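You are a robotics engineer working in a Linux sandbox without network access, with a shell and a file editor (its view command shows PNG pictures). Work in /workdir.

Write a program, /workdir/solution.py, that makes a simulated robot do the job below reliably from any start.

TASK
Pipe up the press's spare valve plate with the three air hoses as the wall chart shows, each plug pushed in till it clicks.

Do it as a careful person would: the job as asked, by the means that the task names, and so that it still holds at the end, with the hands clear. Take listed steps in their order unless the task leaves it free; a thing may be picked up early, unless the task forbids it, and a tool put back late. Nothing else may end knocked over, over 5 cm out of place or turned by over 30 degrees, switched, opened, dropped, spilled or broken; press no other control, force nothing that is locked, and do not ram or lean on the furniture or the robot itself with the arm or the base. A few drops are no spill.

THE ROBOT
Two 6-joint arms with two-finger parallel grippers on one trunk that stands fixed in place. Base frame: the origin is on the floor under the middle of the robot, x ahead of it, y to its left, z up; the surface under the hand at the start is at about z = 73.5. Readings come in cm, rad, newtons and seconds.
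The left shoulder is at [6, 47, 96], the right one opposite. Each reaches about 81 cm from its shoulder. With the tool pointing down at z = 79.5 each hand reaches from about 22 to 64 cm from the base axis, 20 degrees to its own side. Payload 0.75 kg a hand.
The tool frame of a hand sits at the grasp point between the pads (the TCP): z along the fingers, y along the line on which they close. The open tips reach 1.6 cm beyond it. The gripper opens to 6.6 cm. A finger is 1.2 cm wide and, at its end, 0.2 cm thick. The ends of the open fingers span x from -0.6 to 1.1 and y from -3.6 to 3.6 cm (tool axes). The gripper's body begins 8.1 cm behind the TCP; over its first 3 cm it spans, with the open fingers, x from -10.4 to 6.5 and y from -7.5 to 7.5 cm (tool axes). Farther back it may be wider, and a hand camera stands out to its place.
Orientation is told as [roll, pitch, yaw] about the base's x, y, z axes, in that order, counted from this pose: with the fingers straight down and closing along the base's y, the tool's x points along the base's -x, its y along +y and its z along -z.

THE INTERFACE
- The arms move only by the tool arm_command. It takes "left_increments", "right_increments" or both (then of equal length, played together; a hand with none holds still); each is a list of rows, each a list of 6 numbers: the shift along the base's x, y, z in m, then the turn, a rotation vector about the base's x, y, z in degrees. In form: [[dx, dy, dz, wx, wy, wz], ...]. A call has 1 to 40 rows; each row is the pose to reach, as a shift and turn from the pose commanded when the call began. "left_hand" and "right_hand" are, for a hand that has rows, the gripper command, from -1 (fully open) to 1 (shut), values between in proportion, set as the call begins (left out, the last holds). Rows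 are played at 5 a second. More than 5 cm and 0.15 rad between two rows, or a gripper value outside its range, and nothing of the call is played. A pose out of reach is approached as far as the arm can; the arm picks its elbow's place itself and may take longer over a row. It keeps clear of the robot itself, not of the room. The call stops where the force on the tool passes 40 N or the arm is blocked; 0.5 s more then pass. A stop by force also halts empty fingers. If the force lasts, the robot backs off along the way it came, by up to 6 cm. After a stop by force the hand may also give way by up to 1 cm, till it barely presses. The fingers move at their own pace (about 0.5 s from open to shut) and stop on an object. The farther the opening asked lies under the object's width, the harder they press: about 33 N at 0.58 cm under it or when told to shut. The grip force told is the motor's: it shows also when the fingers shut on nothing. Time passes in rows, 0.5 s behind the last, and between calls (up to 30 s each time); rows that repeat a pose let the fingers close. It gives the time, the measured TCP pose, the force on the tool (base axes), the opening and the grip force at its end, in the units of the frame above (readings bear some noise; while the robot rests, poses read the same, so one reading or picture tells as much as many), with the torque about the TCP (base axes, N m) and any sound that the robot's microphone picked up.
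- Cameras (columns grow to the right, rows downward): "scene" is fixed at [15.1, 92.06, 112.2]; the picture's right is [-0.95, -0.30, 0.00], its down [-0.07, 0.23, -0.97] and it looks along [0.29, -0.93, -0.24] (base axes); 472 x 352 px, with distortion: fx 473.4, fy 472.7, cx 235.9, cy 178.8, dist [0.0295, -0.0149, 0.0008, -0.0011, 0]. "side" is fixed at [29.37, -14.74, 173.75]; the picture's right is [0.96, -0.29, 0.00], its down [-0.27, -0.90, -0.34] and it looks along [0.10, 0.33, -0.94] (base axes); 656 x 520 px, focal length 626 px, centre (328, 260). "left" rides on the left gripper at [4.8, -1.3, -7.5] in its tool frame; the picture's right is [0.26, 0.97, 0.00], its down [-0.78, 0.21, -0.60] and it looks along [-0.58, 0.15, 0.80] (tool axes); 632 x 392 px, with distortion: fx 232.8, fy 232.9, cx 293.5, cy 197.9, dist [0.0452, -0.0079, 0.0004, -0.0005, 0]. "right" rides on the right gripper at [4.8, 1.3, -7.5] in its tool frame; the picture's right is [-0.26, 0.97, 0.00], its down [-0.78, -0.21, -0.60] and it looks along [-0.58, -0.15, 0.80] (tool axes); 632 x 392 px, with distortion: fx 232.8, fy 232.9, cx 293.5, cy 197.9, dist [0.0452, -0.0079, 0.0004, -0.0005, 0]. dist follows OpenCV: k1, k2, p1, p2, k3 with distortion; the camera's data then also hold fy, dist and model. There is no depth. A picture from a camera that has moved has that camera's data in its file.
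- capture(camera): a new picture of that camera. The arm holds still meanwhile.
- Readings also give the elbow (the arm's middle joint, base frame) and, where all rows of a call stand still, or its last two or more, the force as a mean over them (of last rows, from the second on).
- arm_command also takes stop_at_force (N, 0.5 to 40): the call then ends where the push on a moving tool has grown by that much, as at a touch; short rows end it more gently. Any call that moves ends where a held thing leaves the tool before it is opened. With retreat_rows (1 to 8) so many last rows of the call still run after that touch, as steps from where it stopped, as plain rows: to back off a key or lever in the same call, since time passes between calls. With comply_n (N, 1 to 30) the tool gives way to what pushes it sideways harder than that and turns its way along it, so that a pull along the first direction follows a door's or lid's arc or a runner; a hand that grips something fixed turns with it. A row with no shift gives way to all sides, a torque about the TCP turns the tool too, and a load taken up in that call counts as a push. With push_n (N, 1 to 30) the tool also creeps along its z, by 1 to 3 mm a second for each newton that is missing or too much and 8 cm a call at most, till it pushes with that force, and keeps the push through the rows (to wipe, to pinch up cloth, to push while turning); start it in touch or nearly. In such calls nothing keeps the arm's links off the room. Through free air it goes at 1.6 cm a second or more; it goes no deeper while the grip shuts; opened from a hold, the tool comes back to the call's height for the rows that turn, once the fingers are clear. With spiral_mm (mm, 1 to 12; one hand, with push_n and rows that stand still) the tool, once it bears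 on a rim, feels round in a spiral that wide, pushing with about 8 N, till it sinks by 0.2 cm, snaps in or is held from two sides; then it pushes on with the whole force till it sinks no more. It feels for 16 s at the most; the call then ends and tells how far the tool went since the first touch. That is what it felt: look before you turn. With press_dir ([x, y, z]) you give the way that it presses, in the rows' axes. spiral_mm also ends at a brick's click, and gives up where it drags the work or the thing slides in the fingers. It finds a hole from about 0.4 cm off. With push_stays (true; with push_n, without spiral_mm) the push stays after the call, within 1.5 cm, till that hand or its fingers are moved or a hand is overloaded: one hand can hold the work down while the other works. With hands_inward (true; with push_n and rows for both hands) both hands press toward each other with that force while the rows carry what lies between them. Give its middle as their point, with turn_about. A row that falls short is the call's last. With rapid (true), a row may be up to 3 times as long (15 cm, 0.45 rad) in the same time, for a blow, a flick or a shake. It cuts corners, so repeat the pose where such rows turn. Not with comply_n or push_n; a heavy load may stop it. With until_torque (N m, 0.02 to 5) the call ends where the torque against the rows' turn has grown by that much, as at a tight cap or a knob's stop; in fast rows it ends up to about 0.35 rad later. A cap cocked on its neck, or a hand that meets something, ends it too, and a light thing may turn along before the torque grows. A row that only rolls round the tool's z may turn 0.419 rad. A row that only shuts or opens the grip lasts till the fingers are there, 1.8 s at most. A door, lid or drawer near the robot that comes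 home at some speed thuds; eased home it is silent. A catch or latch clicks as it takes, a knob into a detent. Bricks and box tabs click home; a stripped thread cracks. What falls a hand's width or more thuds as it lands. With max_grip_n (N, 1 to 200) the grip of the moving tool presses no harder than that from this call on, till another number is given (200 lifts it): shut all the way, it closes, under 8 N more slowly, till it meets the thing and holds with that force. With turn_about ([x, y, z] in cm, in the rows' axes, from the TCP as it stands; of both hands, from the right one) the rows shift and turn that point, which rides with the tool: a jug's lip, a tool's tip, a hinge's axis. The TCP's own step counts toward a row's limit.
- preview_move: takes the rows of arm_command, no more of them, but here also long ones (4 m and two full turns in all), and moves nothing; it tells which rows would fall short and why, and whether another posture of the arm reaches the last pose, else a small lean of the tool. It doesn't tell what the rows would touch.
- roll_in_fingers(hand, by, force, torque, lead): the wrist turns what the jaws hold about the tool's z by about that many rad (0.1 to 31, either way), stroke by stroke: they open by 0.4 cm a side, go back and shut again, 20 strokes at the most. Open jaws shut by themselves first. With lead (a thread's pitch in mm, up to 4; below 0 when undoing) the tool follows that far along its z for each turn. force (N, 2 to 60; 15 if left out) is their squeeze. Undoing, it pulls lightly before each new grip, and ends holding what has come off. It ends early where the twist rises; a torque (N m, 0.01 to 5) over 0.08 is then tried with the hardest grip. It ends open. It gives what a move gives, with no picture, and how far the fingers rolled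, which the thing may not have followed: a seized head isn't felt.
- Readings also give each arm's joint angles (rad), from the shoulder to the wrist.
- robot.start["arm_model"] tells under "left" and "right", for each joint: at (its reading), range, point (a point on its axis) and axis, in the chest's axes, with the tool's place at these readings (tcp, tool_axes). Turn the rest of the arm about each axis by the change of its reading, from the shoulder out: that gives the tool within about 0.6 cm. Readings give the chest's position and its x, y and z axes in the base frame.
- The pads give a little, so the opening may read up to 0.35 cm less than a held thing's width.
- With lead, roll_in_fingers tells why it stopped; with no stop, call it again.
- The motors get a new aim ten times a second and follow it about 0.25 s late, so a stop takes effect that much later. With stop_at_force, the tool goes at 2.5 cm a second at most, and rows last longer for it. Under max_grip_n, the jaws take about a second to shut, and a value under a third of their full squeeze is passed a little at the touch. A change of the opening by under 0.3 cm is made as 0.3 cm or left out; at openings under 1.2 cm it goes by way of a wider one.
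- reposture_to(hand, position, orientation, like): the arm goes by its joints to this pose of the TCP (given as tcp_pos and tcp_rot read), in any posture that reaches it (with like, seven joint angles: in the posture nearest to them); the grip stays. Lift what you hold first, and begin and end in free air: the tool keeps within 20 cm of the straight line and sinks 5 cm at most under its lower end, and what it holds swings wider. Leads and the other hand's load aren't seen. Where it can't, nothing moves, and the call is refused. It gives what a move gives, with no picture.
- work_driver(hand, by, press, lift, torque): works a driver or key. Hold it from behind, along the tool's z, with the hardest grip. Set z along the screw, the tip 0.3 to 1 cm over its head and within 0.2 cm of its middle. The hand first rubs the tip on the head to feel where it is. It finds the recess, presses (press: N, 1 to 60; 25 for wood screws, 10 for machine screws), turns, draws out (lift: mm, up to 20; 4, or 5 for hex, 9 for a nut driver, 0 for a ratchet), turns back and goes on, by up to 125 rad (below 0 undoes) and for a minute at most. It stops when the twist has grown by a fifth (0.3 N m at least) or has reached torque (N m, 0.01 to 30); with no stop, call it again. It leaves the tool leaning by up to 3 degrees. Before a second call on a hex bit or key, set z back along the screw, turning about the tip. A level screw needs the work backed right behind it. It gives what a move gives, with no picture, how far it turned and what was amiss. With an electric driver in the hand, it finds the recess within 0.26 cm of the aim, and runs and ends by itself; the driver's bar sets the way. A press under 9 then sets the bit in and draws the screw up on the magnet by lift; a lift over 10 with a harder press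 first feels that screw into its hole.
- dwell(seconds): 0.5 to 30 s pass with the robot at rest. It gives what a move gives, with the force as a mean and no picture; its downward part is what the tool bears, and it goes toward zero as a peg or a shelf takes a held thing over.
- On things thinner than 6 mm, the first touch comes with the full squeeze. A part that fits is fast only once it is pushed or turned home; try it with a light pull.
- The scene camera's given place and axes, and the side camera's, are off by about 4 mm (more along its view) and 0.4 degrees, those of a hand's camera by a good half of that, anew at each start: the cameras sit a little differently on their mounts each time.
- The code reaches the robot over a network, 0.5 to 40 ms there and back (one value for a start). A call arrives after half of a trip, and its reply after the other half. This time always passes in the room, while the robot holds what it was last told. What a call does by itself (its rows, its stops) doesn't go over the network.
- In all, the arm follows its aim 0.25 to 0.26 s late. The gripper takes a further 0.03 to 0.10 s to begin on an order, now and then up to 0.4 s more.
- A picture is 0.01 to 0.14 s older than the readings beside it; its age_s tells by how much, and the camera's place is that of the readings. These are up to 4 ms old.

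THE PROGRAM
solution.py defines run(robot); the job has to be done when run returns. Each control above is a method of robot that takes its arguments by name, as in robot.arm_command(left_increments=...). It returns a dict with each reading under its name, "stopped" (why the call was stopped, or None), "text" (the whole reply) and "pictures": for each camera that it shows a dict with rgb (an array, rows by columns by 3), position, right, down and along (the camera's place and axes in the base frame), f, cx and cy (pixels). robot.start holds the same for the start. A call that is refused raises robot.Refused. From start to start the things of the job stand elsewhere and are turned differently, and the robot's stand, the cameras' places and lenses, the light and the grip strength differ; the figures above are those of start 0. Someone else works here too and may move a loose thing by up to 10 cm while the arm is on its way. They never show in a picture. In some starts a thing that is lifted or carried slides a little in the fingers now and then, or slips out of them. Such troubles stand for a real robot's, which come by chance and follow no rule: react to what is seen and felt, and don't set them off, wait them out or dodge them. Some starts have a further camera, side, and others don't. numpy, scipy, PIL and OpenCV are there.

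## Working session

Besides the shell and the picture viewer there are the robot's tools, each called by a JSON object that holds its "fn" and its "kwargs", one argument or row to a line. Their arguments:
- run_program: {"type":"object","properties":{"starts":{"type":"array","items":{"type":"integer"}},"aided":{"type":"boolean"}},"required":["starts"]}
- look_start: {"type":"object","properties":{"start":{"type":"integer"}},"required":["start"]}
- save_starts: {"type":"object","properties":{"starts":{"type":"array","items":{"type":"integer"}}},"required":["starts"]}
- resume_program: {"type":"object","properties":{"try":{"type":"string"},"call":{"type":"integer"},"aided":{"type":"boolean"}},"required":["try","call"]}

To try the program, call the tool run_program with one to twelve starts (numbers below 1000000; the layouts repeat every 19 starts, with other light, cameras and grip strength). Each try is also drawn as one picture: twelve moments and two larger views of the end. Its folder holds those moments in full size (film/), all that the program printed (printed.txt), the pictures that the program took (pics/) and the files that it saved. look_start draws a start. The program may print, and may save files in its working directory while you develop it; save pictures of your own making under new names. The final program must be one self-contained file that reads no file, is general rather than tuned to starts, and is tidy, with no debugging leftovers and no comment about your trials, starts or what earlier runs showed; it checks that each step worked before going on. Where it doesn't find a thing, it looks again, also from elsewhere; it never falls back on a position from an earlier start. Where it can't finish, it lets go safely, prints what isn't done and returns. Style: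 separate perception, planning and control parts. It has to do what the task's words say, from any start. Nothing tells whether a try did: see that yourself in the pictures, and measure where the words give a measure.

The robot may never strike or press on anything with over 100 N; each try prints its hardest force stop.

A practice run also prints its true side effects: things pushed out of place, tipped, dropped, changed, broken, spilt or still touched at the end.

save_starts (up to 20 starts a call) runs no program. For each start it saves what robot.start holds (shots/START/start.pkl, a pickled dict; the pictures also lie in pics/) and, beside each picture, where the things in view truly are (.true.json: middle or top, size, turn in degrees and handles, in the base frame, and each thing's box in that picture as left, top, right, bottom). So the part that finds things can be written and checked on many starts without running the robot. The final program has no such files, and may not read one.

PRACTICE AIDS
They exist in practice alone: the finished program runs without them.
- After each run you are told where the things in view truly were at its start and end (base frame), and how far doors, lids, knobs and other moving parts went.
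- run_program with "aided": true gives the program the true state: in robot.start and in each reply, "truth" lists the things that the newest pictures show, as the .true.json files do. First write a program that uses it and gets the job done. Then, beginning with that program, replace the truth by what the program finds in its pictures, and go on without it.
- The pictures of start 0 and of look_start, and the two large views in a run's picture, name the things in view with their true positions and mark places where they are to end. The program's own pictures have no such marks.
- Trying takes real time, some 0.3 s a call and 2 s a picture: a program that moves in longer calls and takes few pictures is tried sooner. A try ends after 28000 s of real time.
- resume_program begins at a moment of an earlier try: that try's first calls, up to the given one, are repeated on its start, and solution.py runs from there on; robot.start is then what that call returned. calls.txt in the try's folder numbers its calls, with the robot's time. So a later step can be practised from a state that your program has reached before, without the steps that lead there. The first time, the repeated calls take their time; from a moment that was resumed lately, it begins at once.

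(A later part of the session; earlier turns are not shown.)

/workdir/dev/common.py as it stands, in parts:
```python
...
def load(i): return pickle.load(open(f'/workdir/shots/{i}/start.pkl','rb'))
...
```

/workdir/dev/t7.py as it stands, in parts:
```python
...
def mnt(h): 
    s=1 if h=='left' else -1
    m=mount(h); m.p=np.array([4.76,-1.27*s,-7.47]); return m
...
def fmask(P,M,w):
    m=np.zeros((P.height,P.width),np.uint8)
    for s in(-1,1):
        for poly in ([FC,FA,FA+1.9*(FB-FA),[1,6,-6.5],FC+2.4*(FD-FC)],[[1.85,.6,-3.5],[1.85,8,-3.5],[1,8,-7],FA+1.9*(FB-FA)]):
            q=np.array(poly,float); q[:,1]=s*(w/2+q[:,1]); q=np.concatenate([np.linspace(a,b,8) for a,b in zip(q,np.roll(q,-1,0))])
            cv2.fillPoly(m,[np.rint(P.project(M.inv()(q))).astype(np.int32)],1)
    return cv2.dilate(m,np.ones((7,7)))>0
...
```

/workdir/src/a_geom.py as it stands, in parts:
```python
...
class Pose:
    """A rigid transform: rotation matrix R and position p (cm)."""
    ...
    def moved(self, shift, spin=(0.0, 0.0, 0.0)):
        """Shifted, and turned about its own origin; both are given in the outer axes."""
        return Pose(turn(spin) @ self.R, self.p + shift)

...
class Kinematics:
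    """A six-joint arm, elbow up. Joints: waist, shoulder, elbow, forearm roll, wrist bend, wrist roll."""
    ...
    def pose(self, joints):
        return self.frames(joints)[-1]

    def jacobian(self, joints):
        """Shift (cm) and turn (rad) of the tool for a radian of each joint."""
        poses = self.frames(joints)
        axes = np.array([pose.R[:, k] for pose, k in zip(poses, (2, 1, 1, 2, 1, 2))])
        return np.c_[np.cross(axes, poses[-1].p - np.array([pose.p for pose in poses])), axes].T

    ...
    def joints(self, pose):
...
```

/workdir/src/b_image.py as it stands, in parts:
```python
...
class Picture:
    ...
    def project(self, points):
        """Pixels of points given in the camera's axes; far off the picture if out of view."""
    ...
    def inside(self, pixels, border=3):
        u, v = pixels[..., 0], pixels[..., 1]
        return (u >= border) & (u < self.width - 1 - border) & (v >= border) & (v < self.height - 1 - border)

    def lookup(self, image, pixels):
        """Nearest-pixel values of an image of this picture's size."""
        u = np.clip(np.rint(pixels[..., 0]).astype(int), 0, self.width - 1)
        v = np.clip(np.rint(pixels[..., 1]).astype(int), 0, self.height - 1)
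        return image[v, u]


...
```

{"fn": "run_program", "kwargs": {
  "starts": [0,4],
  "aided": true
}}

```text
start 0: the program ran to its end; ended at 174 s after 144 calls; force stops 0; side effects: none; picture: runs/009_start0/film.png
truly, at the start (base frame, cm): red air hose middle [38.1, 19.1, 73.9]; red hose plug middle [49.3, 20.6, 74.2], turned -112.0 degrees; red hose plug middle [45.2, 10.4, 74.2], turned -112.0 degrees; blue air hose middle [25.7, 17.4, 73.8]; blue hose plug middle [32.0, 26.7, 74.2], turned -64.0 degrees; blue hose plug middle [37.1, 17.0, 74.3], turned -62.0 degrees; yellow air hose middle [38.1, -13.6, 73.9]; yellow hose plug middle [44.8, -4.5, 74.2], turned -65.0 degrees; yellow hose plug middle [49.4, -14.5, 74.2], turned -65.0 degrees
truly, at the end (base frame, cm): red air hose middle [38.1, 19.1, 73.9]; red hose plug middle [49.3, 20.6, 74.2], turned -112.0 degrees; red hose plug middle [45.2, 10.4, 74.2], turned -112.0 degrees; blue air hose middle [25.7, 17.4, 73.8]; blue hose plug middle [32.0, 26.7, 74.2], turned -64.0 degrees; blue hose plug middle [37.1, 17.0, 74.3], turned -62.0 degrees; yellow air hose middle [38.1, -13.6, 73.9]; yellow hose plug middle [44.8, -4.5, 74.2], turned -65.0 degrees; yellow hose plug middle [49.4, -14.5, 74.2], turned -65.0 degrees; white flannel cloth middle [40.6, -50.0, 75.7], its own corners [[40.2, -50.7, 73.6], [48.8, -59.7, 73.6], [40.6, -56.0, 79.6], [38.1, -36.5, 73.6]], 30% lying open; cork filler middle [23.5, 54.8, 75.1], turned 0.0 degrees; chestnut lift middle [30.1, 63.5, 75.2], turned 0.0 degrees; ribbed heel tip middle [22.5, 63.5, 75.3], turned -90.0 degrees; dark lift middle [14.8, 63.5, 75.2], turned 0.0 degrees; soling parts board middle [18.5, 65.0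, 74.2], turned -90.0 degrees

start 4: the program ran to its end; ended at 174 s after 144 calls; force stops 0; side effects: none; picture: runs/009_start4/film.png
truly, at the start (base frame, cm): red air hose middle [29.3, 5.1, 73.9]; red hose plug middle [37.8, 12.4, 74.2], turned -78.0 degrees; red hose plug middle [40.0, 1.8, 74.2], turned -79.0 degrees; blue air hose middle [29.8, 35.0, 73.9]; blue hose plug middle [41.0, 36.1, 74.2], turned -114.0 degrees; blue hose plug middle [36.6, 26.0, 74.2], turned -114.0 degrees; yellow air hose middle [31.4, -2.3, 74.4]; yellow hose plug middle [42.2, -7.2, 74.3], turned -141.0 degrees; yellow hose plug middle [32.1, -13.4, 74.2], turned -145.0 degrees
truly, at the end (base frame, cm): red air hose middle [29.3, 5.1, 73.9]; red hose plug middle [37.8, 12.4, 74.2], turned -78.0 degrees; red hose plug middle [40.0, 1.8, 74.2], turned -79.0 degrees; blue air hose middle [29.8, 35.0, 73.9]; blue hose plug middle [41.0, 36.1, 74.2], turned -114.0 degrees; blue hose plug middle [36.6, 26.0, 74.2], turned -114.0 degrees; yellow air hose middle [31.4, -2.3, 74.4]; yellow hose plug middle [42.2, -7.2, 74.3], turned -141.0 degrees; yellow hose plug middle [32.1, -13.4, 74.2], turned -145.0 degrees; cork filler middle [18.5, 49.8, 75.1], turned 0.0 degrees; white flannel cloth middle [35.6, -55.0, 75.7], its own corners [[35.2, -55.7, 73.6], [43.8, -64.7, 73.6], [35.6, -61.0, 79.6], [33.1, -41.5, 73.6]], 30% lying open; chestnut lift middle [25.1, 58.5, 75.2], turned 0.0 degrees; ribbed heel tip middle [17.5, 58.5, 75.3], turned -90.0 degrees; soling parts board middle [13.5, 60.0, 74.2], turned -90.0 degrees; star nut middle [32.5, 70.5, 74.4], turned 90.0 degrees; right-foot leather outsole middle [13.5, 69.0, 75.1], turned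 0.0 degrees
```

```bash
cd /workdir; python - <<'E'
import pickle,numpy as np
np.set_printoptions(precision=2,suppress=True,linewidth=190)
for st in (0,4):
    L=pickle.load(open(f'runs/009_start{st}/log.pkl','rb'))
    if st==0:
      for h,p,s,qc,q,w,J in L[17:34]:
        print(s[:2],np.degrees(qc-q),-J.T@w/100)
    for k in range(0,len(L),17):
        B=L[k:k+17]; e=np.array([np.degrees(b[3]-b[4]) for b in B]); t=np.array([-b[6].T@b[5]/100 for b in B]); sg=np.sign(B[0][2])
        ep=e[[1,13,15]].mean(0); em=e[[6,8]].mean(0); tp=t[[1,13,15]].mean(0); tm=t[[6,8]].mean(0)
        print(st,B[0][0][0],B[0][1],'band',(ep-em)/2*sg,'mid',(ep+em)/2,'tb',(tp-tm)/2*sg,'tmid',(tp+tm)/2)
E
```

```text
[3 3] [ 0.12  0.52 -0.71  0.12  0.04 -0.65] [-0.13 -0.7  -2.76  0.21 -1.4  -0.06]
[1 1] [ 0.34  0.41 -0.56 -0.28 -0.1  -0.12] [-0.   -0.34 -2.74  0.2  -1.53 -0.09]
[-1 -1] [-0.3  -0.58  0.11  0.43 -0.74 -0.03] [-0.08  1.16  2.37 -0.28  0.94  0.05]
[-1 -1] [-0.15 -1.45 -0.12  0.05 -0.45  0.2 ] [ 0.72  0.11  3.15 -0.14  1.9   0.01]
[-1 -1] [-0.18 -1.66  0.01  0.33 -0.56  0.02] [ 0.43 -0.22  2.8  -0.08  1.77  0.08]
[-1 -1] [-0.21 -1.51 -0.17  0.37 -0.47 -0.11] [ 0.01 -0.5   2.3  -0.2   1.5   0.06]
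[-1 -1] [-0.15 -1.43 -0.34  0.03 -0.28  0.1 ] [ 0.35 -0.27  2.43 -0.18  1.52  0.02]
[-0.3 -0.3] [-0.21 -1.35 -0.31  0.46 -0.27  0.13] [ 0.33  0.01  2.53 -0.18  1.46  0.05]
[-0.3 -0.3] [-0.1  -1.41 -0.26 -0.03 -0.28 -0.  ] [ 0.5  -0.49  2.5  -0.11  1.64  0.02]
[1 1] [ 0.01 -0.37 -1.1  -0.05  0.44 -0.55] [-0.18 -1.71 -1.97  0.16 -0.5  -0.05]
[1 1] [ 0.04  0.63 -1.24  0.03  0.62 -0.52] [-0.07 -0.71 -2.65  0.27 -1.27 -0.05]
[1 1] [ 0.04  0.63 -1.08  0.07  0.46 -0.54] [-0.15 -0.55 -2.67  0.21 -1.38 -0.06]
[1 1] [ 0.15  0.98 -1.55 -0.16  0.6  -0.05] [ 0.05 -0.57 -2.51  0.27 -1.28 -0.05]
[1 1] [ 0.22  0.71 -0.96 -0.01 -0.16 -0.22] [-0.2  -0.5  -2.72  0.2  -1.49 -0.03]
[0.3 0.3] [ 0.11  0.67 -0.96 -0.03 -0.15 -0.13] [-0.55 -0.49 -2.93  0.12 -1.65  0.  ]
[0.3 0.3] [ 0.25  0.86 -1.12  0.01  0.02 -0.08] [ 0.44  0.35 -1.09  0.18 -0.9  -0.06]
[0 0] [ 0.25  0.83 -1.09  0.01  0.02 -0.08] [-0.06  0.9  -0.47 -0.09 -0.71 -0.05]
0 l (32, 28, 92) band [0.09 1.01 0.2  0.18 0.18 0.02] mid [ 0.06  0.26 -0.42  0.24 -0.44 -0.23] tb [ 0.17  1.35  1.19 -0.23  0.1   0.  ] tmid [ 0.14 -0.39 -0.27  0.09  0.04  0.02]
0 l (38, 14, 90) band [0.2  1.04 0.29 0.05 0.1  0.09] mid [ 0.07 -0.38 -0.59 -0.05 -0.18 -0.05] tb [-0.17  0.11  2.33 -0.17 -1.44  0.04] tmid [ 0.25 -0.27  0.14  0.02  0.14 -0.02]
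0 l (38, 0, 90) band [0.14 1.36 0.73 0.12 0.39 0.34] mid [ 0.04 -0.62 -0.77 -0.13 -0.07  0.12] tb [ 0.78 -0.01  2.52 -0.07 -1.66  0.  ] tmid [ 0.13 -0.88 -0.33  0.02  0.01 -0.01]
0 l (34, 34, 98) band [0.23 0.68 0.29 0.19 0.18 0.06] mid [-0.26 -0.03 -0.06  0.17 -0.59 -0.37] tb [ 0.03 -0.14  2.24  0.02  1.54  0.04] tmid [ 0.08 -0.2  -0.05 -0.01  0.05 -0.01]
0 r (32, -28, 92) band [ 0.31  0.99  0.29  0.05  0.04 -0.08] mid [ 0.12  1.11  0.1  -1.2  -1.5   1.51] tb [ 0.15  1.32  1.29 -0.02  0.36 -0.04] tmid [-0.1  -0.22  0.   -0.04  0.07 -0.02]
0 r (38, -14, 90) band [ 0.06  0.96  0.41  0.37  0.31 -0.11] mid [ 0.03  0.02 -0.17 -0.47 -0.63  0.85] tb [ 0.79 -0.07  2.64 -0.03 -1.55  0.05] tmid [-0.03 -0.46 -0.13 -0.    0.04 -0.  ]
0 r (38, 0, 90) band [0.15 1.2  0.48 0.2  0.28 0.17] mid [ 0.07 -0.09 -0.69 -0.38 -0.34  0.64] tb [-0.37  0.27  2.3  -0.13 -1.51 -0.02] tmid [ 0.15 -0.34  0.18  0.08  0.12  0.01]
0 r (34, -34, 98) band [0.02 0.94 0.28 0.37 0.09 0.28] mid [ 0.67  0.12  0.74 -0.52 -1.54  0.98] tb [0.21 1.21 1.06 0.17 0.21 0.01] tmid [-0.13 -0.37 -0.3  -0.09 -0.01 -0.01]
4 l (32, 28, 92) band [0.1  0.83 0.24 0.06 0.15 0.01] mid [-0.2   0.43 -0.21  0.66 -0.77 -0.86] tb [ 0.21  1.18  1.   -0.21  0.06 -0.02] tmid [ 0.18  0.08  0.52 -0.03  0.17 -0.02]
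4 l (38, 14, 90) band [0.16 0.98 0.43 0.16 0.21 0.1 ] mid [-0.03 -0.32 -0.58  0.36 -0.32 -0.29] tb [-0.11 -0.27  2.65 -0.21 -1.49  0.05] tmid [ 0.19 -0.23  0.18  0.02  0.14  0.01]
4 l (38, 0, 90) band [ 0.2   1.07  0.34 -0.07  0.13  0.  ] mid [ 0.02 -0.58 -0.9   0.08 -0.03 -0.08] tb [ 0.79 -0.11  2.8  -0.06 -1.82 -0.01] tmid [-0.19 -0.48 -0.19 -0.02 -0.06  0.02]
4 l (34, 34, 98) band [0.21 0.66 0.46 0.16 0.16 0.09] mid [-0.31  0.03 -0.02  0.26 -0.69 -0.55] tb [ 0.14 -0.24  2.24 -0.04  1.56  0.03] tmid [-0.01 -0.14  0.1  -0.08  0.14 -0.01]
4 r (32, -28, 92) band [ 0.17  1.07  0.17 -0.02  0.29  0.14] mid [ 0.03  0.79  0.27 -0.7  -1.56  1.1 ] tb [ 0.14  1.52  1.62 -0.11  0.46 -0.  ] tmid [ 0.11 -0.49 -0.28  0.03 -0.04 -0.01]
4 r (38, -14, 90) band [0.15 1.07 0.51 0.21 0.16 0.08] mid [ 0.02  0.11 -0.09 -0.58 -1.04  0.92] tb [ 0.71 -0.17  2.91 -0.1  -1.71  0.04] tmid [ 0.21 -0.43 -0.13  0.06  0.01 -0.01]
4 r (38, 0, 90) band [0.07 1.16 0.53 0.14 0.21 0.16] mid [-0.07 -0.3  -0.28 -0.31 -0.83  0.56] tb [-0.57 -0.34  3.19 -0.24 -1.95  0.01] tmid [ 0.08 -0.86 -0.39 -0.06 -0.08 -0.03]
4 r (34, -34, 98) band [0.05 1.05 0.29 0.19 0.09 0.34] mid [ 0.09  0.14  0.82 -0.19 -1.7   0.38] tb [0.19 1.35 1.12 0.14 0.15 0.02] tmid [-0.01 -0.41 -0.31 -0.05 -0.01 -0.01]
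```

```bash
cd /workdir; python - <<'E'
import cv2,numpy as np
def crop(f,x,y,w,h,s):
    im=cv2.imread(f)[y:y+h,x:x+w]; return cv2.resize(im,None,fx=s,fy=s,interpolation=cv2.INTER_CUBIC)
import glob
print(glob.glob('runs/003_start0/pics/*left.png'))
a=crop('runs/003_start0/pics/026_left.png',420,50,160,100,4)
b=crop('runs/003_start0/pics/033_left.png',220,30,160,100+0,4)
b=crop('runs/003_start0/pics/033_left.png',200,20,213,200,3)[:, :639]
c=crop('runs/003_start0/pics/045_left.png',240,110,106,100,6)
d=crop('runs/003_start0/pics/036_left.png',200,80,213,133,3)
W=np.zeros((1000,1280,3),np.uint8); W[:400,:640]=a; W[:399,640:1279]=d; W[400:,:639]=b; W[400:,640:1276]=c
cv2.imwrite('v/a.png',W)
E
```

```text
['runs/003_start0/pics/000_left.png', 'runs/003_start0/pics/008_left.png', 'runs/003_start0/pics/036_left.png', 'runs/003_start0/pics/030_left.png', 'runs/003_start0/pics/015_left.png', 'runs/003_start0/pics/039_left.png', 'runs/003_start0/pics/018_left.png', 'runs/003_start0/pics/012_left.png', 'runs/003_start0/pics/045_left.png', 'runs/003_start0/pics/023_left.png', 'runs/003_start0/pics/033_left.png', 'runs/003_start0/pics/041_left.png', 'runs/003_start0/pics/005_left.png', 'runs/003_start0/pics/026_left.png']
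```

View /workdir/v/a.png

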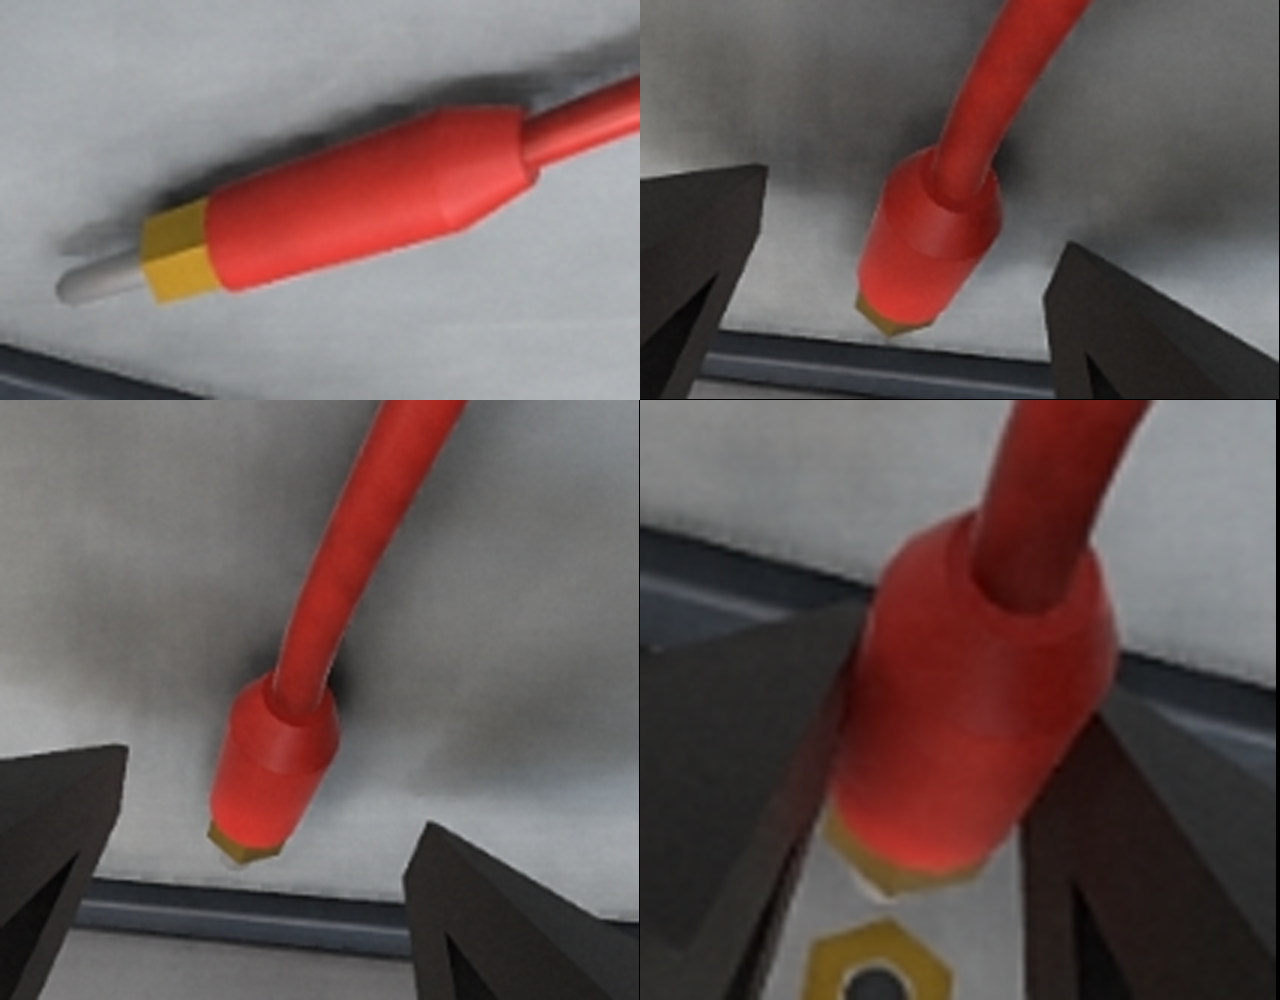

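```bash
cd /workdir/dev; cat t4.py; cat t8.py | head -40; python - <<'E'
from t7 import *
FS=pickle.load(open('/tmp/fits2.pkl','rb')); print(type(FS),len(FS),[type(f) for f in FS][:3]); print(FS[0] if isinstance(FS[0],dict) and 'pz' in FS[0] else '')
import json
print(json.load(open('/workdir/shots/0/pics/000_side.true.json')) if 0 else open('/workdir/shots/0/pics/000_side.true.json').read()[:1500])
E
ls /workdir/shots/0 /workdir/shots/0/pics
```

```text
from platecal import *
import pickle,time
def grads(P,s=1.2):
    ch=[cv2.GaussianBlur(c,(0,0),s) for c in P.channels]
    G=np.stack([np.stack([cv2.Sobel(c,cv2.CV_32F,1,0)/8,cv2.Sobel(c,cv2.CV_32F,0,1)/8],-1) for c in ch]); return G/(np.linalg.norm(G,axis=-1,keepdims=True)+3)
def search(P,d):
    G=grads(P); W0=Pose(p=[54,8,73.5]); cam=W0.inv()@P.pose
    E,ok,tag=model(d,cam.p); ok&=(tag!='hole')&(tag!='hex'); E=E[ok]; uv,n=E.in_picture(P,cam.inv())
    xs=np.arange(-9,9.1,.5); ys=np.arange(-14,14.1,.5); S=np.zeros((len(xs),len(ys)))
    for i,x in enumerate(xs):
        q=P.project(cam.inv()(E.point[None]+np.c_[0*ys+x,ys,0*ys][:,None])); u=np.clip(np.rint(q).astype(int),0,[P.width-1,P.height-1])
        S[i]=np.mean(P.inside(q)*np.maximum(0,-(G[E.channel[None],u[...,1],u[...,0]]*n).sum(-1)*E.sign)**2,1)
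    i,j=np.unravel_index(S.argmax(),S.shape); S2=S.copy(); S2[max(0,i-4):i+5,max(0,j-4):j+5]=0
    return np.array([54+xs[i],8+ys[j],73.5]),S.max(),S2.max()
if __name__=='__main__':
  out={}
  for i in range(19):
    s=load(i); o=[]
    for c in ['scene','side']:
        P=Picture(s['pictures'][c]); p,a,b=search(P,D0)
        F=fit(P,Pose(p=p).inv()@P.pose,D0,hosemask(P),sig=(2,2,.3,.007,.007,.007),reaches=(5,3,2,2))
        W=P.pose@F['cam'].inv(); out[i,c]=W.p
        print(i,c,p[:2],'%.2f %.2f'%(a,b),W.p,np.degrees(rotvec(W.R)),F['tot'],np.sum(np.abs(F['r'])<.8),end=' | ')
    print()
  pickle.dump(out,open('plates.pkl','wb'))
from t7 import *
FS=pickle.load(open('/tmp/fits.pkl','rb')); FS=[F for F in FS if np.sum(np.abs(F['r'])<.8)/F['tot']>.6]
pl=pickle.load(open('plates.pkl','rb'))
for i in range(19):
    s=load(i); p=(pl[i,'scene']+pl[i,'side'])/2; p=np.array([round((p[0]-1)/5)*5+.8,round((p[1]+1)/5)*5-1,73.5])
    for c in('scene','side'):
        P=Picture(s['pictures'][c]); m=hosemask2(P); F=fit(P,Pose(p=p).inv()@P.pose,D0,m,sig=(.5,.5,.5,.007,.007,.007),reaches=(8,5,3,2,2)); F['mask']=m; F['key']=c; FS.append(F)
names=[k for k in D0 if k not in('yA','yR','rr')]; d=dict(D0); N=len(names)
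def resid(F,E,x): return (((F['P'].project(F['cam0'].moved(x[:3],x[3:6]).inv()(E.point[F['ok']]))-F['tgt'])*F['nn']).sum(1)+x[6+F['e'].channel]*F['e'].sign)/F['e'].sigma
for it in range(4):
    H=np.eye(N)/.5**2; g=H@np.array([d[k]-D0[k] for k in names])
    for F in FS:
        E=model(d,F['o'],ref=d); x=F['x']; r=resid(F,E,x)
        Ja=np.stack([(resid(F,model({**d,k:d[k]+1e-3},F['o'],ref=d),x)-r)/1e-3 for k in names],1); Jb=np.stack([(resid(F,E,x+1e-5*e)-r)/1e-5 for e in np.eye(8)],1)
        W=1/(1+(r/(3 if it<2 else 1.5))**2); I=np.diag(1/np.r_[F['sig'],.3,.3]**2)
        Hb=(Jb.T*W)@Jb+I; Hab=(Ja.T*W)@Jb; gb=(Jb.T*W)@r+I@x; H+=(Ja.T*W)@Ja-Hab@np.linalg.solve(Hb,Hab.T); g+=(Ja.T*W)@r-Hab@np.linalg.solve(Hb,gb)
    dx=-np.linalg.solve(H,g)
    for k,v in zip(names,dx): d[k]+=v
    for F in FS:
        base=F['cam0']; G=fit(F['P'],base,d,F['mask'],sig=F['sig'],reaches=(4,2,2),x0=F['x']); F.update(G)
    print({k:round(float(v),3) for k,v in d.items()},np.mean([np.median(np.abs(F['r'])) for F in FS]),flush=True)
pickle.dump((d,FS),open('/tmp/fits2.pkl','wb'))
for c in('scene','side'): print(c,np.mean([F['x'] for F in FS if F['key']==c],0),np.mean([F['x'][:3]@F['cam'].R for F in FS if F['key']==c],0))
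tags=np.concatenate([F['tag'] for F in FS if len(F['key'])==2]); R=np.concatenate([F['r'] for F in FS if len(F['key'])==2])
print([(str(t),int((tags==t).sum()),round(float(np.median(R[tags==t])),2),round(float(np.median(np.abs(R[tags==t]))),2)) for t in np.unique(tags) if (tags==t).sum()>60])
<class 'tuple'> 2 [<class 'dict'>, <class 'list'>]
{'pz': np.float64(4.448912891714221), 'yO': np.float64(21.982114367086226), 'yP': np.float64(11.997661459031226), 'yA': 7, 'yB': np.float64(1.9993824385846142), 'yC': np.float64(-7.995334399834989), 'yR': -18, 'lw': np.float64(1.7197972601417242), 'l0': np.float64(1.3753508158266692), 'l1': np.float64(3.0260451581897203), 'lx': np.float64(-0.08724521708895337), 'hx': np.float64(0.9223355418994486), 'hxx': np.float64(-0.07654474656778165), 'hole': np.float64(0.29960563249333644), 'px0': np.float64(-1.1903632801825221), 'px1': np.float64(9.194032763057612), 'py0': np.float64(-26.89463674297366), 'py1': np.float64(26.8948763917859), 'th': np.float64(0.85631429890035), 'vy0': np.float64(-0.6903744124793356), 'vy1': np.float64(14.695972173810313), 'vd': np.float64(3.4827156984574392), 'vt': np.float64(7.958734180952144), 'rw': np.float64(2.4742800167479717), 'rd': np.float64(4.877498316357799), 'rt': np.float64(7.936690633133814), 'cw': np.float64(2.183618966376057), 'cd': np.float64(4.909617566991753), 'ct': np.float64(7.954452688326641), 'rr': 0.2, 'ty': np.float64(3.39969133601239), 'tx0': np.float64(0.26826597404898983), 'tx1': np.float64(3.3283042143979946), 'tt': np.float64(10.925303502613614)}
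{"time_s": 0.0, "things": [{"name": "red air hose", "centre": [38.1, 19.1, 73.9], "corners": [[33.2, 15.5, 73.8], [43.0, 11.3, 74.2], [47.1, 21.5, 74.2], [36.4, 24.7, 73.8]], "top_z": 74.2, "box": [285, 238, 365, 308]}, {"name": "red hose plug", "centre": [49.3, 20.6, 74.2], "size": [1.5, 1.5, 5.0], "yaw": -112.0, "tilt": 90, "foot_top_z": [73.5, 75.0], "box": [365, 240, 395, 250]}, {"name": "red hose plug", "centre": [45.2, 10.4, 74.2], "size": [1.5, 1.5, 5.0], "yaw": -112.0, "tilt": 90, "foot_top_z": [73.5, 75.0], "box": [361, 302, 391, 312]}, {"name": "blue air hose", "centre": [25.7, 17.4, 73.8], "corners": [[20.6, 20.5, 73.4], [24.0, 11.9, 73.7], [35.0, 16.0, 74.4], [29.9, 25.7, 74.3]], "top_z": 74.4, "box": [215, 249, 307, 338]}, {"name": "blue hose plug", "centre": [32.0, 26.7, 74.2], "size": [1.5, 1.5, 5.0], "yaw": -64.0, "tilt": 90, "foot_top_z": [73.5, 75.0], "box": [260, 231, 284, 253]}, {"name": "blue hose plug", "centre": [37.1, 17.0, 74.3], "size": [1.5, 1.5, 5.0], "yaw": -62.0, "tilt": 87, "foot_top_z": [73.4, 75.2], "box": [304, 274, 329, 296]}, {"name": "yellow air hose", "centre": [38.1, -13.6, 73.9], "corners": [[32.7, -10.9, 73.8], [36.1, -18.9, 73.8], [47.3, -15.4, 74.2], [42.7, -5.4, 74.2]], "top_z": 74.2, "box": [340, 406, 443, 511]}, {"name": "yellow hose plug", "centre": [44.8, -4.5, 74.2], "size": [1.5, 1.5, 5.0], "yaw": -65.0, "tilt": 90, "foot_top_z": [73.5, 75.0], "box": [390, 385, 416, 409]}, {"name": "yellow hose plug", "centre": [49.4, -14.5, 7
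/workdir/shots/0:
pics
start.pkl

/workdir/shots/0/pics:
000_left.json
000_left.png
000_left.true.json
000_right.json
000_right.png
000_right.true.json
000_scene.json
000_scene.png
000_scene.true.json
000_side.json
000_side.png
000_side.true.json
```

```bash
cd /workdir/dev; python - <<'E'
from t7 import *
d,FS=pickle.load(open('/tmp/fits2.pkl','rb')); FS=[F for F in FS if isinstance(F['key'],tuple)]
for key in sorted({F['key'] for F in FS}):
    i,h=key; s=load(i); K=Kinematics(s['arm_model'][h],np.array(s['chest position'])); p=pickle.load(open(f'/workdir/runs/005_start{i}/log.pkl','rb'))[0]
    G=[F for F in FS if F['key']==key]; W=Pose(p=p)
    Q=[K.joints(W@F['tool']) for F in G]; T=[W@F['cam']@F['M'].inv() for F in G]
    E=np.array([K.pose(q).to(t) for q,t in zip(Q,T)])
    def res(x,sag):
        out=[]
        for q,t in zip(Q,T):
            dq=x[:6].copy()
            if sag:
                J=K.jacobian(q); dq[1]+=x[9]*-J[2,1]/50; dq[2]+=x[10]*-J[2,2]/50; dq[4]+=x[11]*-J[2,4]/50;dq[3]+=x[12]*-J[2,3]/50
            out.append(K.pose(q+dq).moved(x[6:9]).to(t)*[1,1,1,15,15,15])
        return np.r_[np.ravel(out),x[:6]*1,x[6:9]*.05,x[9:]*1]
    o=f'{key} {len(G)} const {E[:,:3].std(0)} {np.degrees(E[:,3:].std(0))}'
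    for sag in(0,1):
        r=least_squares(res,np.zeros(13),args=(sag,)); R=r.fun[:len(G)*6].reshape(-1,6)
        o+=f'\n    joints {R[:,:3].std(0)} {np.degrees(R[:,3:].std(0)/15)} dq {np.degrees(r.x[:6])} {r.x[6:9]} {np.degrees(r.x[9:])}'
    print(o)
print(np.degrees(Q).round())
E
```

```text
(1, 'left') 14 const [0.11 0.11 0.07] [0.56 0.37 0.34]
    joints [0.04 0.06 0.04] [0.12 0.23 0.15] dq [-0.03 -0.56  0.7  -0.45  0.58  3.26] [ 0.63  0.13 -0.22] [0. 0. 0. 0.]
    joints [0.04 0.05 0.04] [0.13 0.22 0.15] dq [ 0.04 -0.41  0.12 -0.56  0.55  3.32] [ 0.56  0.12 -0.17] [-0.05  0.84 -0.66 -1.38]
(1, 'right') 14 const [0.26 0.17 0.09] [0.18 0.63 0.43]
    joints [0.03 0.03 0.05] [0.05 0.27 0.06] dq [ 0.73  0.16 -0.06 -1.62 -1.8  -1.44] [-0.63  0.13  0.06] [0. 0. 0. 0.]
    joints [0.03 0.03 0.05] [0.06 0.27 0.07] dq [ 0.74 -0.12  0.12 -1.63 -1.77 -1.42] [-0.6   0.15  0.03] [ 0.16 -0.12 -0.35  0.08]
(4, 'left') 14 const [0.22 0.19 0.13] [0.3  0.57 0.59]
    joints [0.04 0.04 0.05] [0.11 0.24 0.17] dq [ 0.92 -0.04 -0.23 -2.88 -0.48  0.69] [-0.21  0.2  -0.13] [0. 0. 0. 0.]
    joints [0.04 0.04 0.05] [0.11 0.24 0.16] dq [ 0.88 -0.36  0.04 -2.87 -0.46  0.65] [-0.16  0.19 -0.17] [ 0.2  -0.27 -0.11  0.02]
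(4, 'right') 14 const [0.07 0.14 0.14] [0.23 0.46 0.32]
    joints [0.01 0.03 0.03] [0.05 0.18 0.06] dq [-0.56 -0.36  0.65  1.83 -1.43  1.59] [-0.22 -0.28  0.01] [0. 0. 0. 0.]
    joints [0.01 0.02 0.02] [0.04 0.19 0.06] dq [-0.54 -0.13  0.58  1.83 -1.42  1.61] [-0.21 -0.29  0.04] [-0.17  0.08 -0.56 -0.01]
(7, 'left') 14 const [0.07 0.04 0.05] [0.34 0.62 0.2 ]
    joints [0.03 0.03 0.05] [0.13 0.28 0.14] dq [ 0.19  0.22 -0.57 -0.25  0.15 -2.62] [-0.22  0.07 -0.25] [0. 0. 0. 0.]
    joints [0.03 0.03 0.04] [0.09 0.28 0.14] dq [ 0.19  0.03 -0.63 -0.29  0.07 -2.65] [-0.22  0.07 -0.26] [ 0.15  0.27 -0.82 -0.83]
(7, 'right') 14 const [0.15 0.1  0.11] [0.15 0.23 0.21]
    joints [0.05 0.02 0.03] [0.04 0.13 0.06] dq [ 0.64  0.09 -0.13 -1.84 -0.66 -1.06] [-0.31  0.1  -0.07] [0. 0. 0. 0.]
    joints [0.04 0.02 0.03] [0.05 0.14 0.07] dq [ 0.65 -0.12  0.2  -1.75 -0.66 -1.06] [-0.3   0.09 -0.09] [ 0.17 -0.51  0.38 -0.73]
(14, 'left') 14 const [0.29 0.13 0.12] [0.27 0.84 0.54]
    joints [0.07 0.07 0.06] [0.14 0.19 0.19] dq [ 0.25 -0.22  0.07 -1.83  1.08 -0.16] [ 0.67  0.2  -0.12] [0. 0. 0. 0.]
    joints [0.06 0.07 0.04] [0.13 0.21 0.19] dq [ 0.18 -0.44  0.75 -1.85  1.17 -0.18] [ 0.75  0.2  -0.21] [ 0.04 -1.01  0.58  0.15]
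(14, 'right') 13 const [0.11 0.17 0.13] [0.31 0.29 0.41]
    joints [0.04 0.16 0.07] [0.29 0.16 0.3 ] dq [-0.01  0.5  -0.79 -1.38  1.82 -0.46] [ 0.3   0.34 -0.18] [0. 0. 0. 0.]
    joints [0.04 0.15 0.06] [0.32 0.16 0.3 ] dq [-0.16  1.27 -2.61 -1.31  1.76 -0.58] [ 0.19  0.42 -0.13] [-0.69  3.05 -1.12 -0.67]
[[ 60.  60.  61. -34.  50.  80.]
 [ 58.  49.  58. -12.  63.  47.]
 [ 58.  60.  52. -18.  58.  66.]
 [ 63.  50.  77. -50.  37.  84.]
 [ 63.  62.  53. -34.  54.  81.]
 [ 65.  55.  37. -16.  74.  48.]
 [ 47.  45.  79. -22.  46.  69.]
 [ 48.  43.  89. -25.  35.  60.]
 [ 47.  43.  94. -14.   9.  65.]
 [ 55.  38.  77. -17.  62.  76.]
 [ 52.  47.  76. -13.  39.  38.]
 [ 55.  48.  73. -16.  51.  56.]
 [ 53.  48.  70. -22.  50.  62.]]
```

```bash
cd /workdir/dev; cat > t12.py <<'E'
from t7 import *
d,FS=pickle.load(open('/tmp/fits2.pkl','rb')); FS=[F for F in FS if isinstance(F['key'],tuple)]
crops={c:[] for c in('red','blue','yellow')}
for F in FS:
    i,h=F['key']; p=pickle.load(open(f'/workdir/runs/005_start{i}/log.pkl','rb'))[0] if 0 else None
    P=F['P']; W=P.pose@mnt(h).inv()@F['tool'].inv(); off=np.array([round((W.p[0]-.7)/5)*5+.75,round((W.p[1]+1)/5)*5-1,73.5])
    for t in load(i).get('truth',None) or json.load(open(f'/workdir/shots/{i}/pics/000_side.true.json'))['things']:
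        if 'plug' in t['name']:
            c=F['cam'].inv()(np.array(t['centre'])-off); u=P.project(c)
            if c[2]>0 and P.inside(u,35) and not P.lookup(fmask(P,F['M'],6.6),u):
                x,y=u.astype(int); crops[t['name'].split()[0]].append((np.linalg.norm(c),F['key'],cv2.resize(P.rgb[y-35:y+35,x-35:x+35,::-1].astype(np.uint8),None,fx=3,fy=3,interpolation=cv2.INTER_CUBIC)))
rows=[]
for c,L in crops.items():
    L.sort(key=lambda e:e[0]); seen={}; 
    for e in L: seen.setdefault(e[1],e)
    L=list(seen.values())[:6]; print(c,[(round(e[0]),e[1]) for e in L]); rows.append(np.hstack([e[2] for e in L]+[np.zeros((210,210,3),np.uint8)]*(6-len(L))))
cv2.imwrite('../v/a.png',np.vstack(rows))
E
sed -i '1a import json' t12.py; python t12.py
```

```text
red [(9, (4, 'right')), (10, (4, 'left')), (12, (14, 'right')), (12, (7, 'right')), (12, (7, 'left')), (13, (1, 'left'))]
blue [(10, (7, 'right')), (11, (7, 'left')), (11, (14, 'left')), (20, (4, 'left')), (22, (14, 'right')), (30, (1, 'left'))]
yellow [(10, (1, 'right')), (11, (4, 'right')), (12, (7, 'right')), (12, (1, 'left')), (13, (4, 'left')), (14, (14, 'right'))]
```

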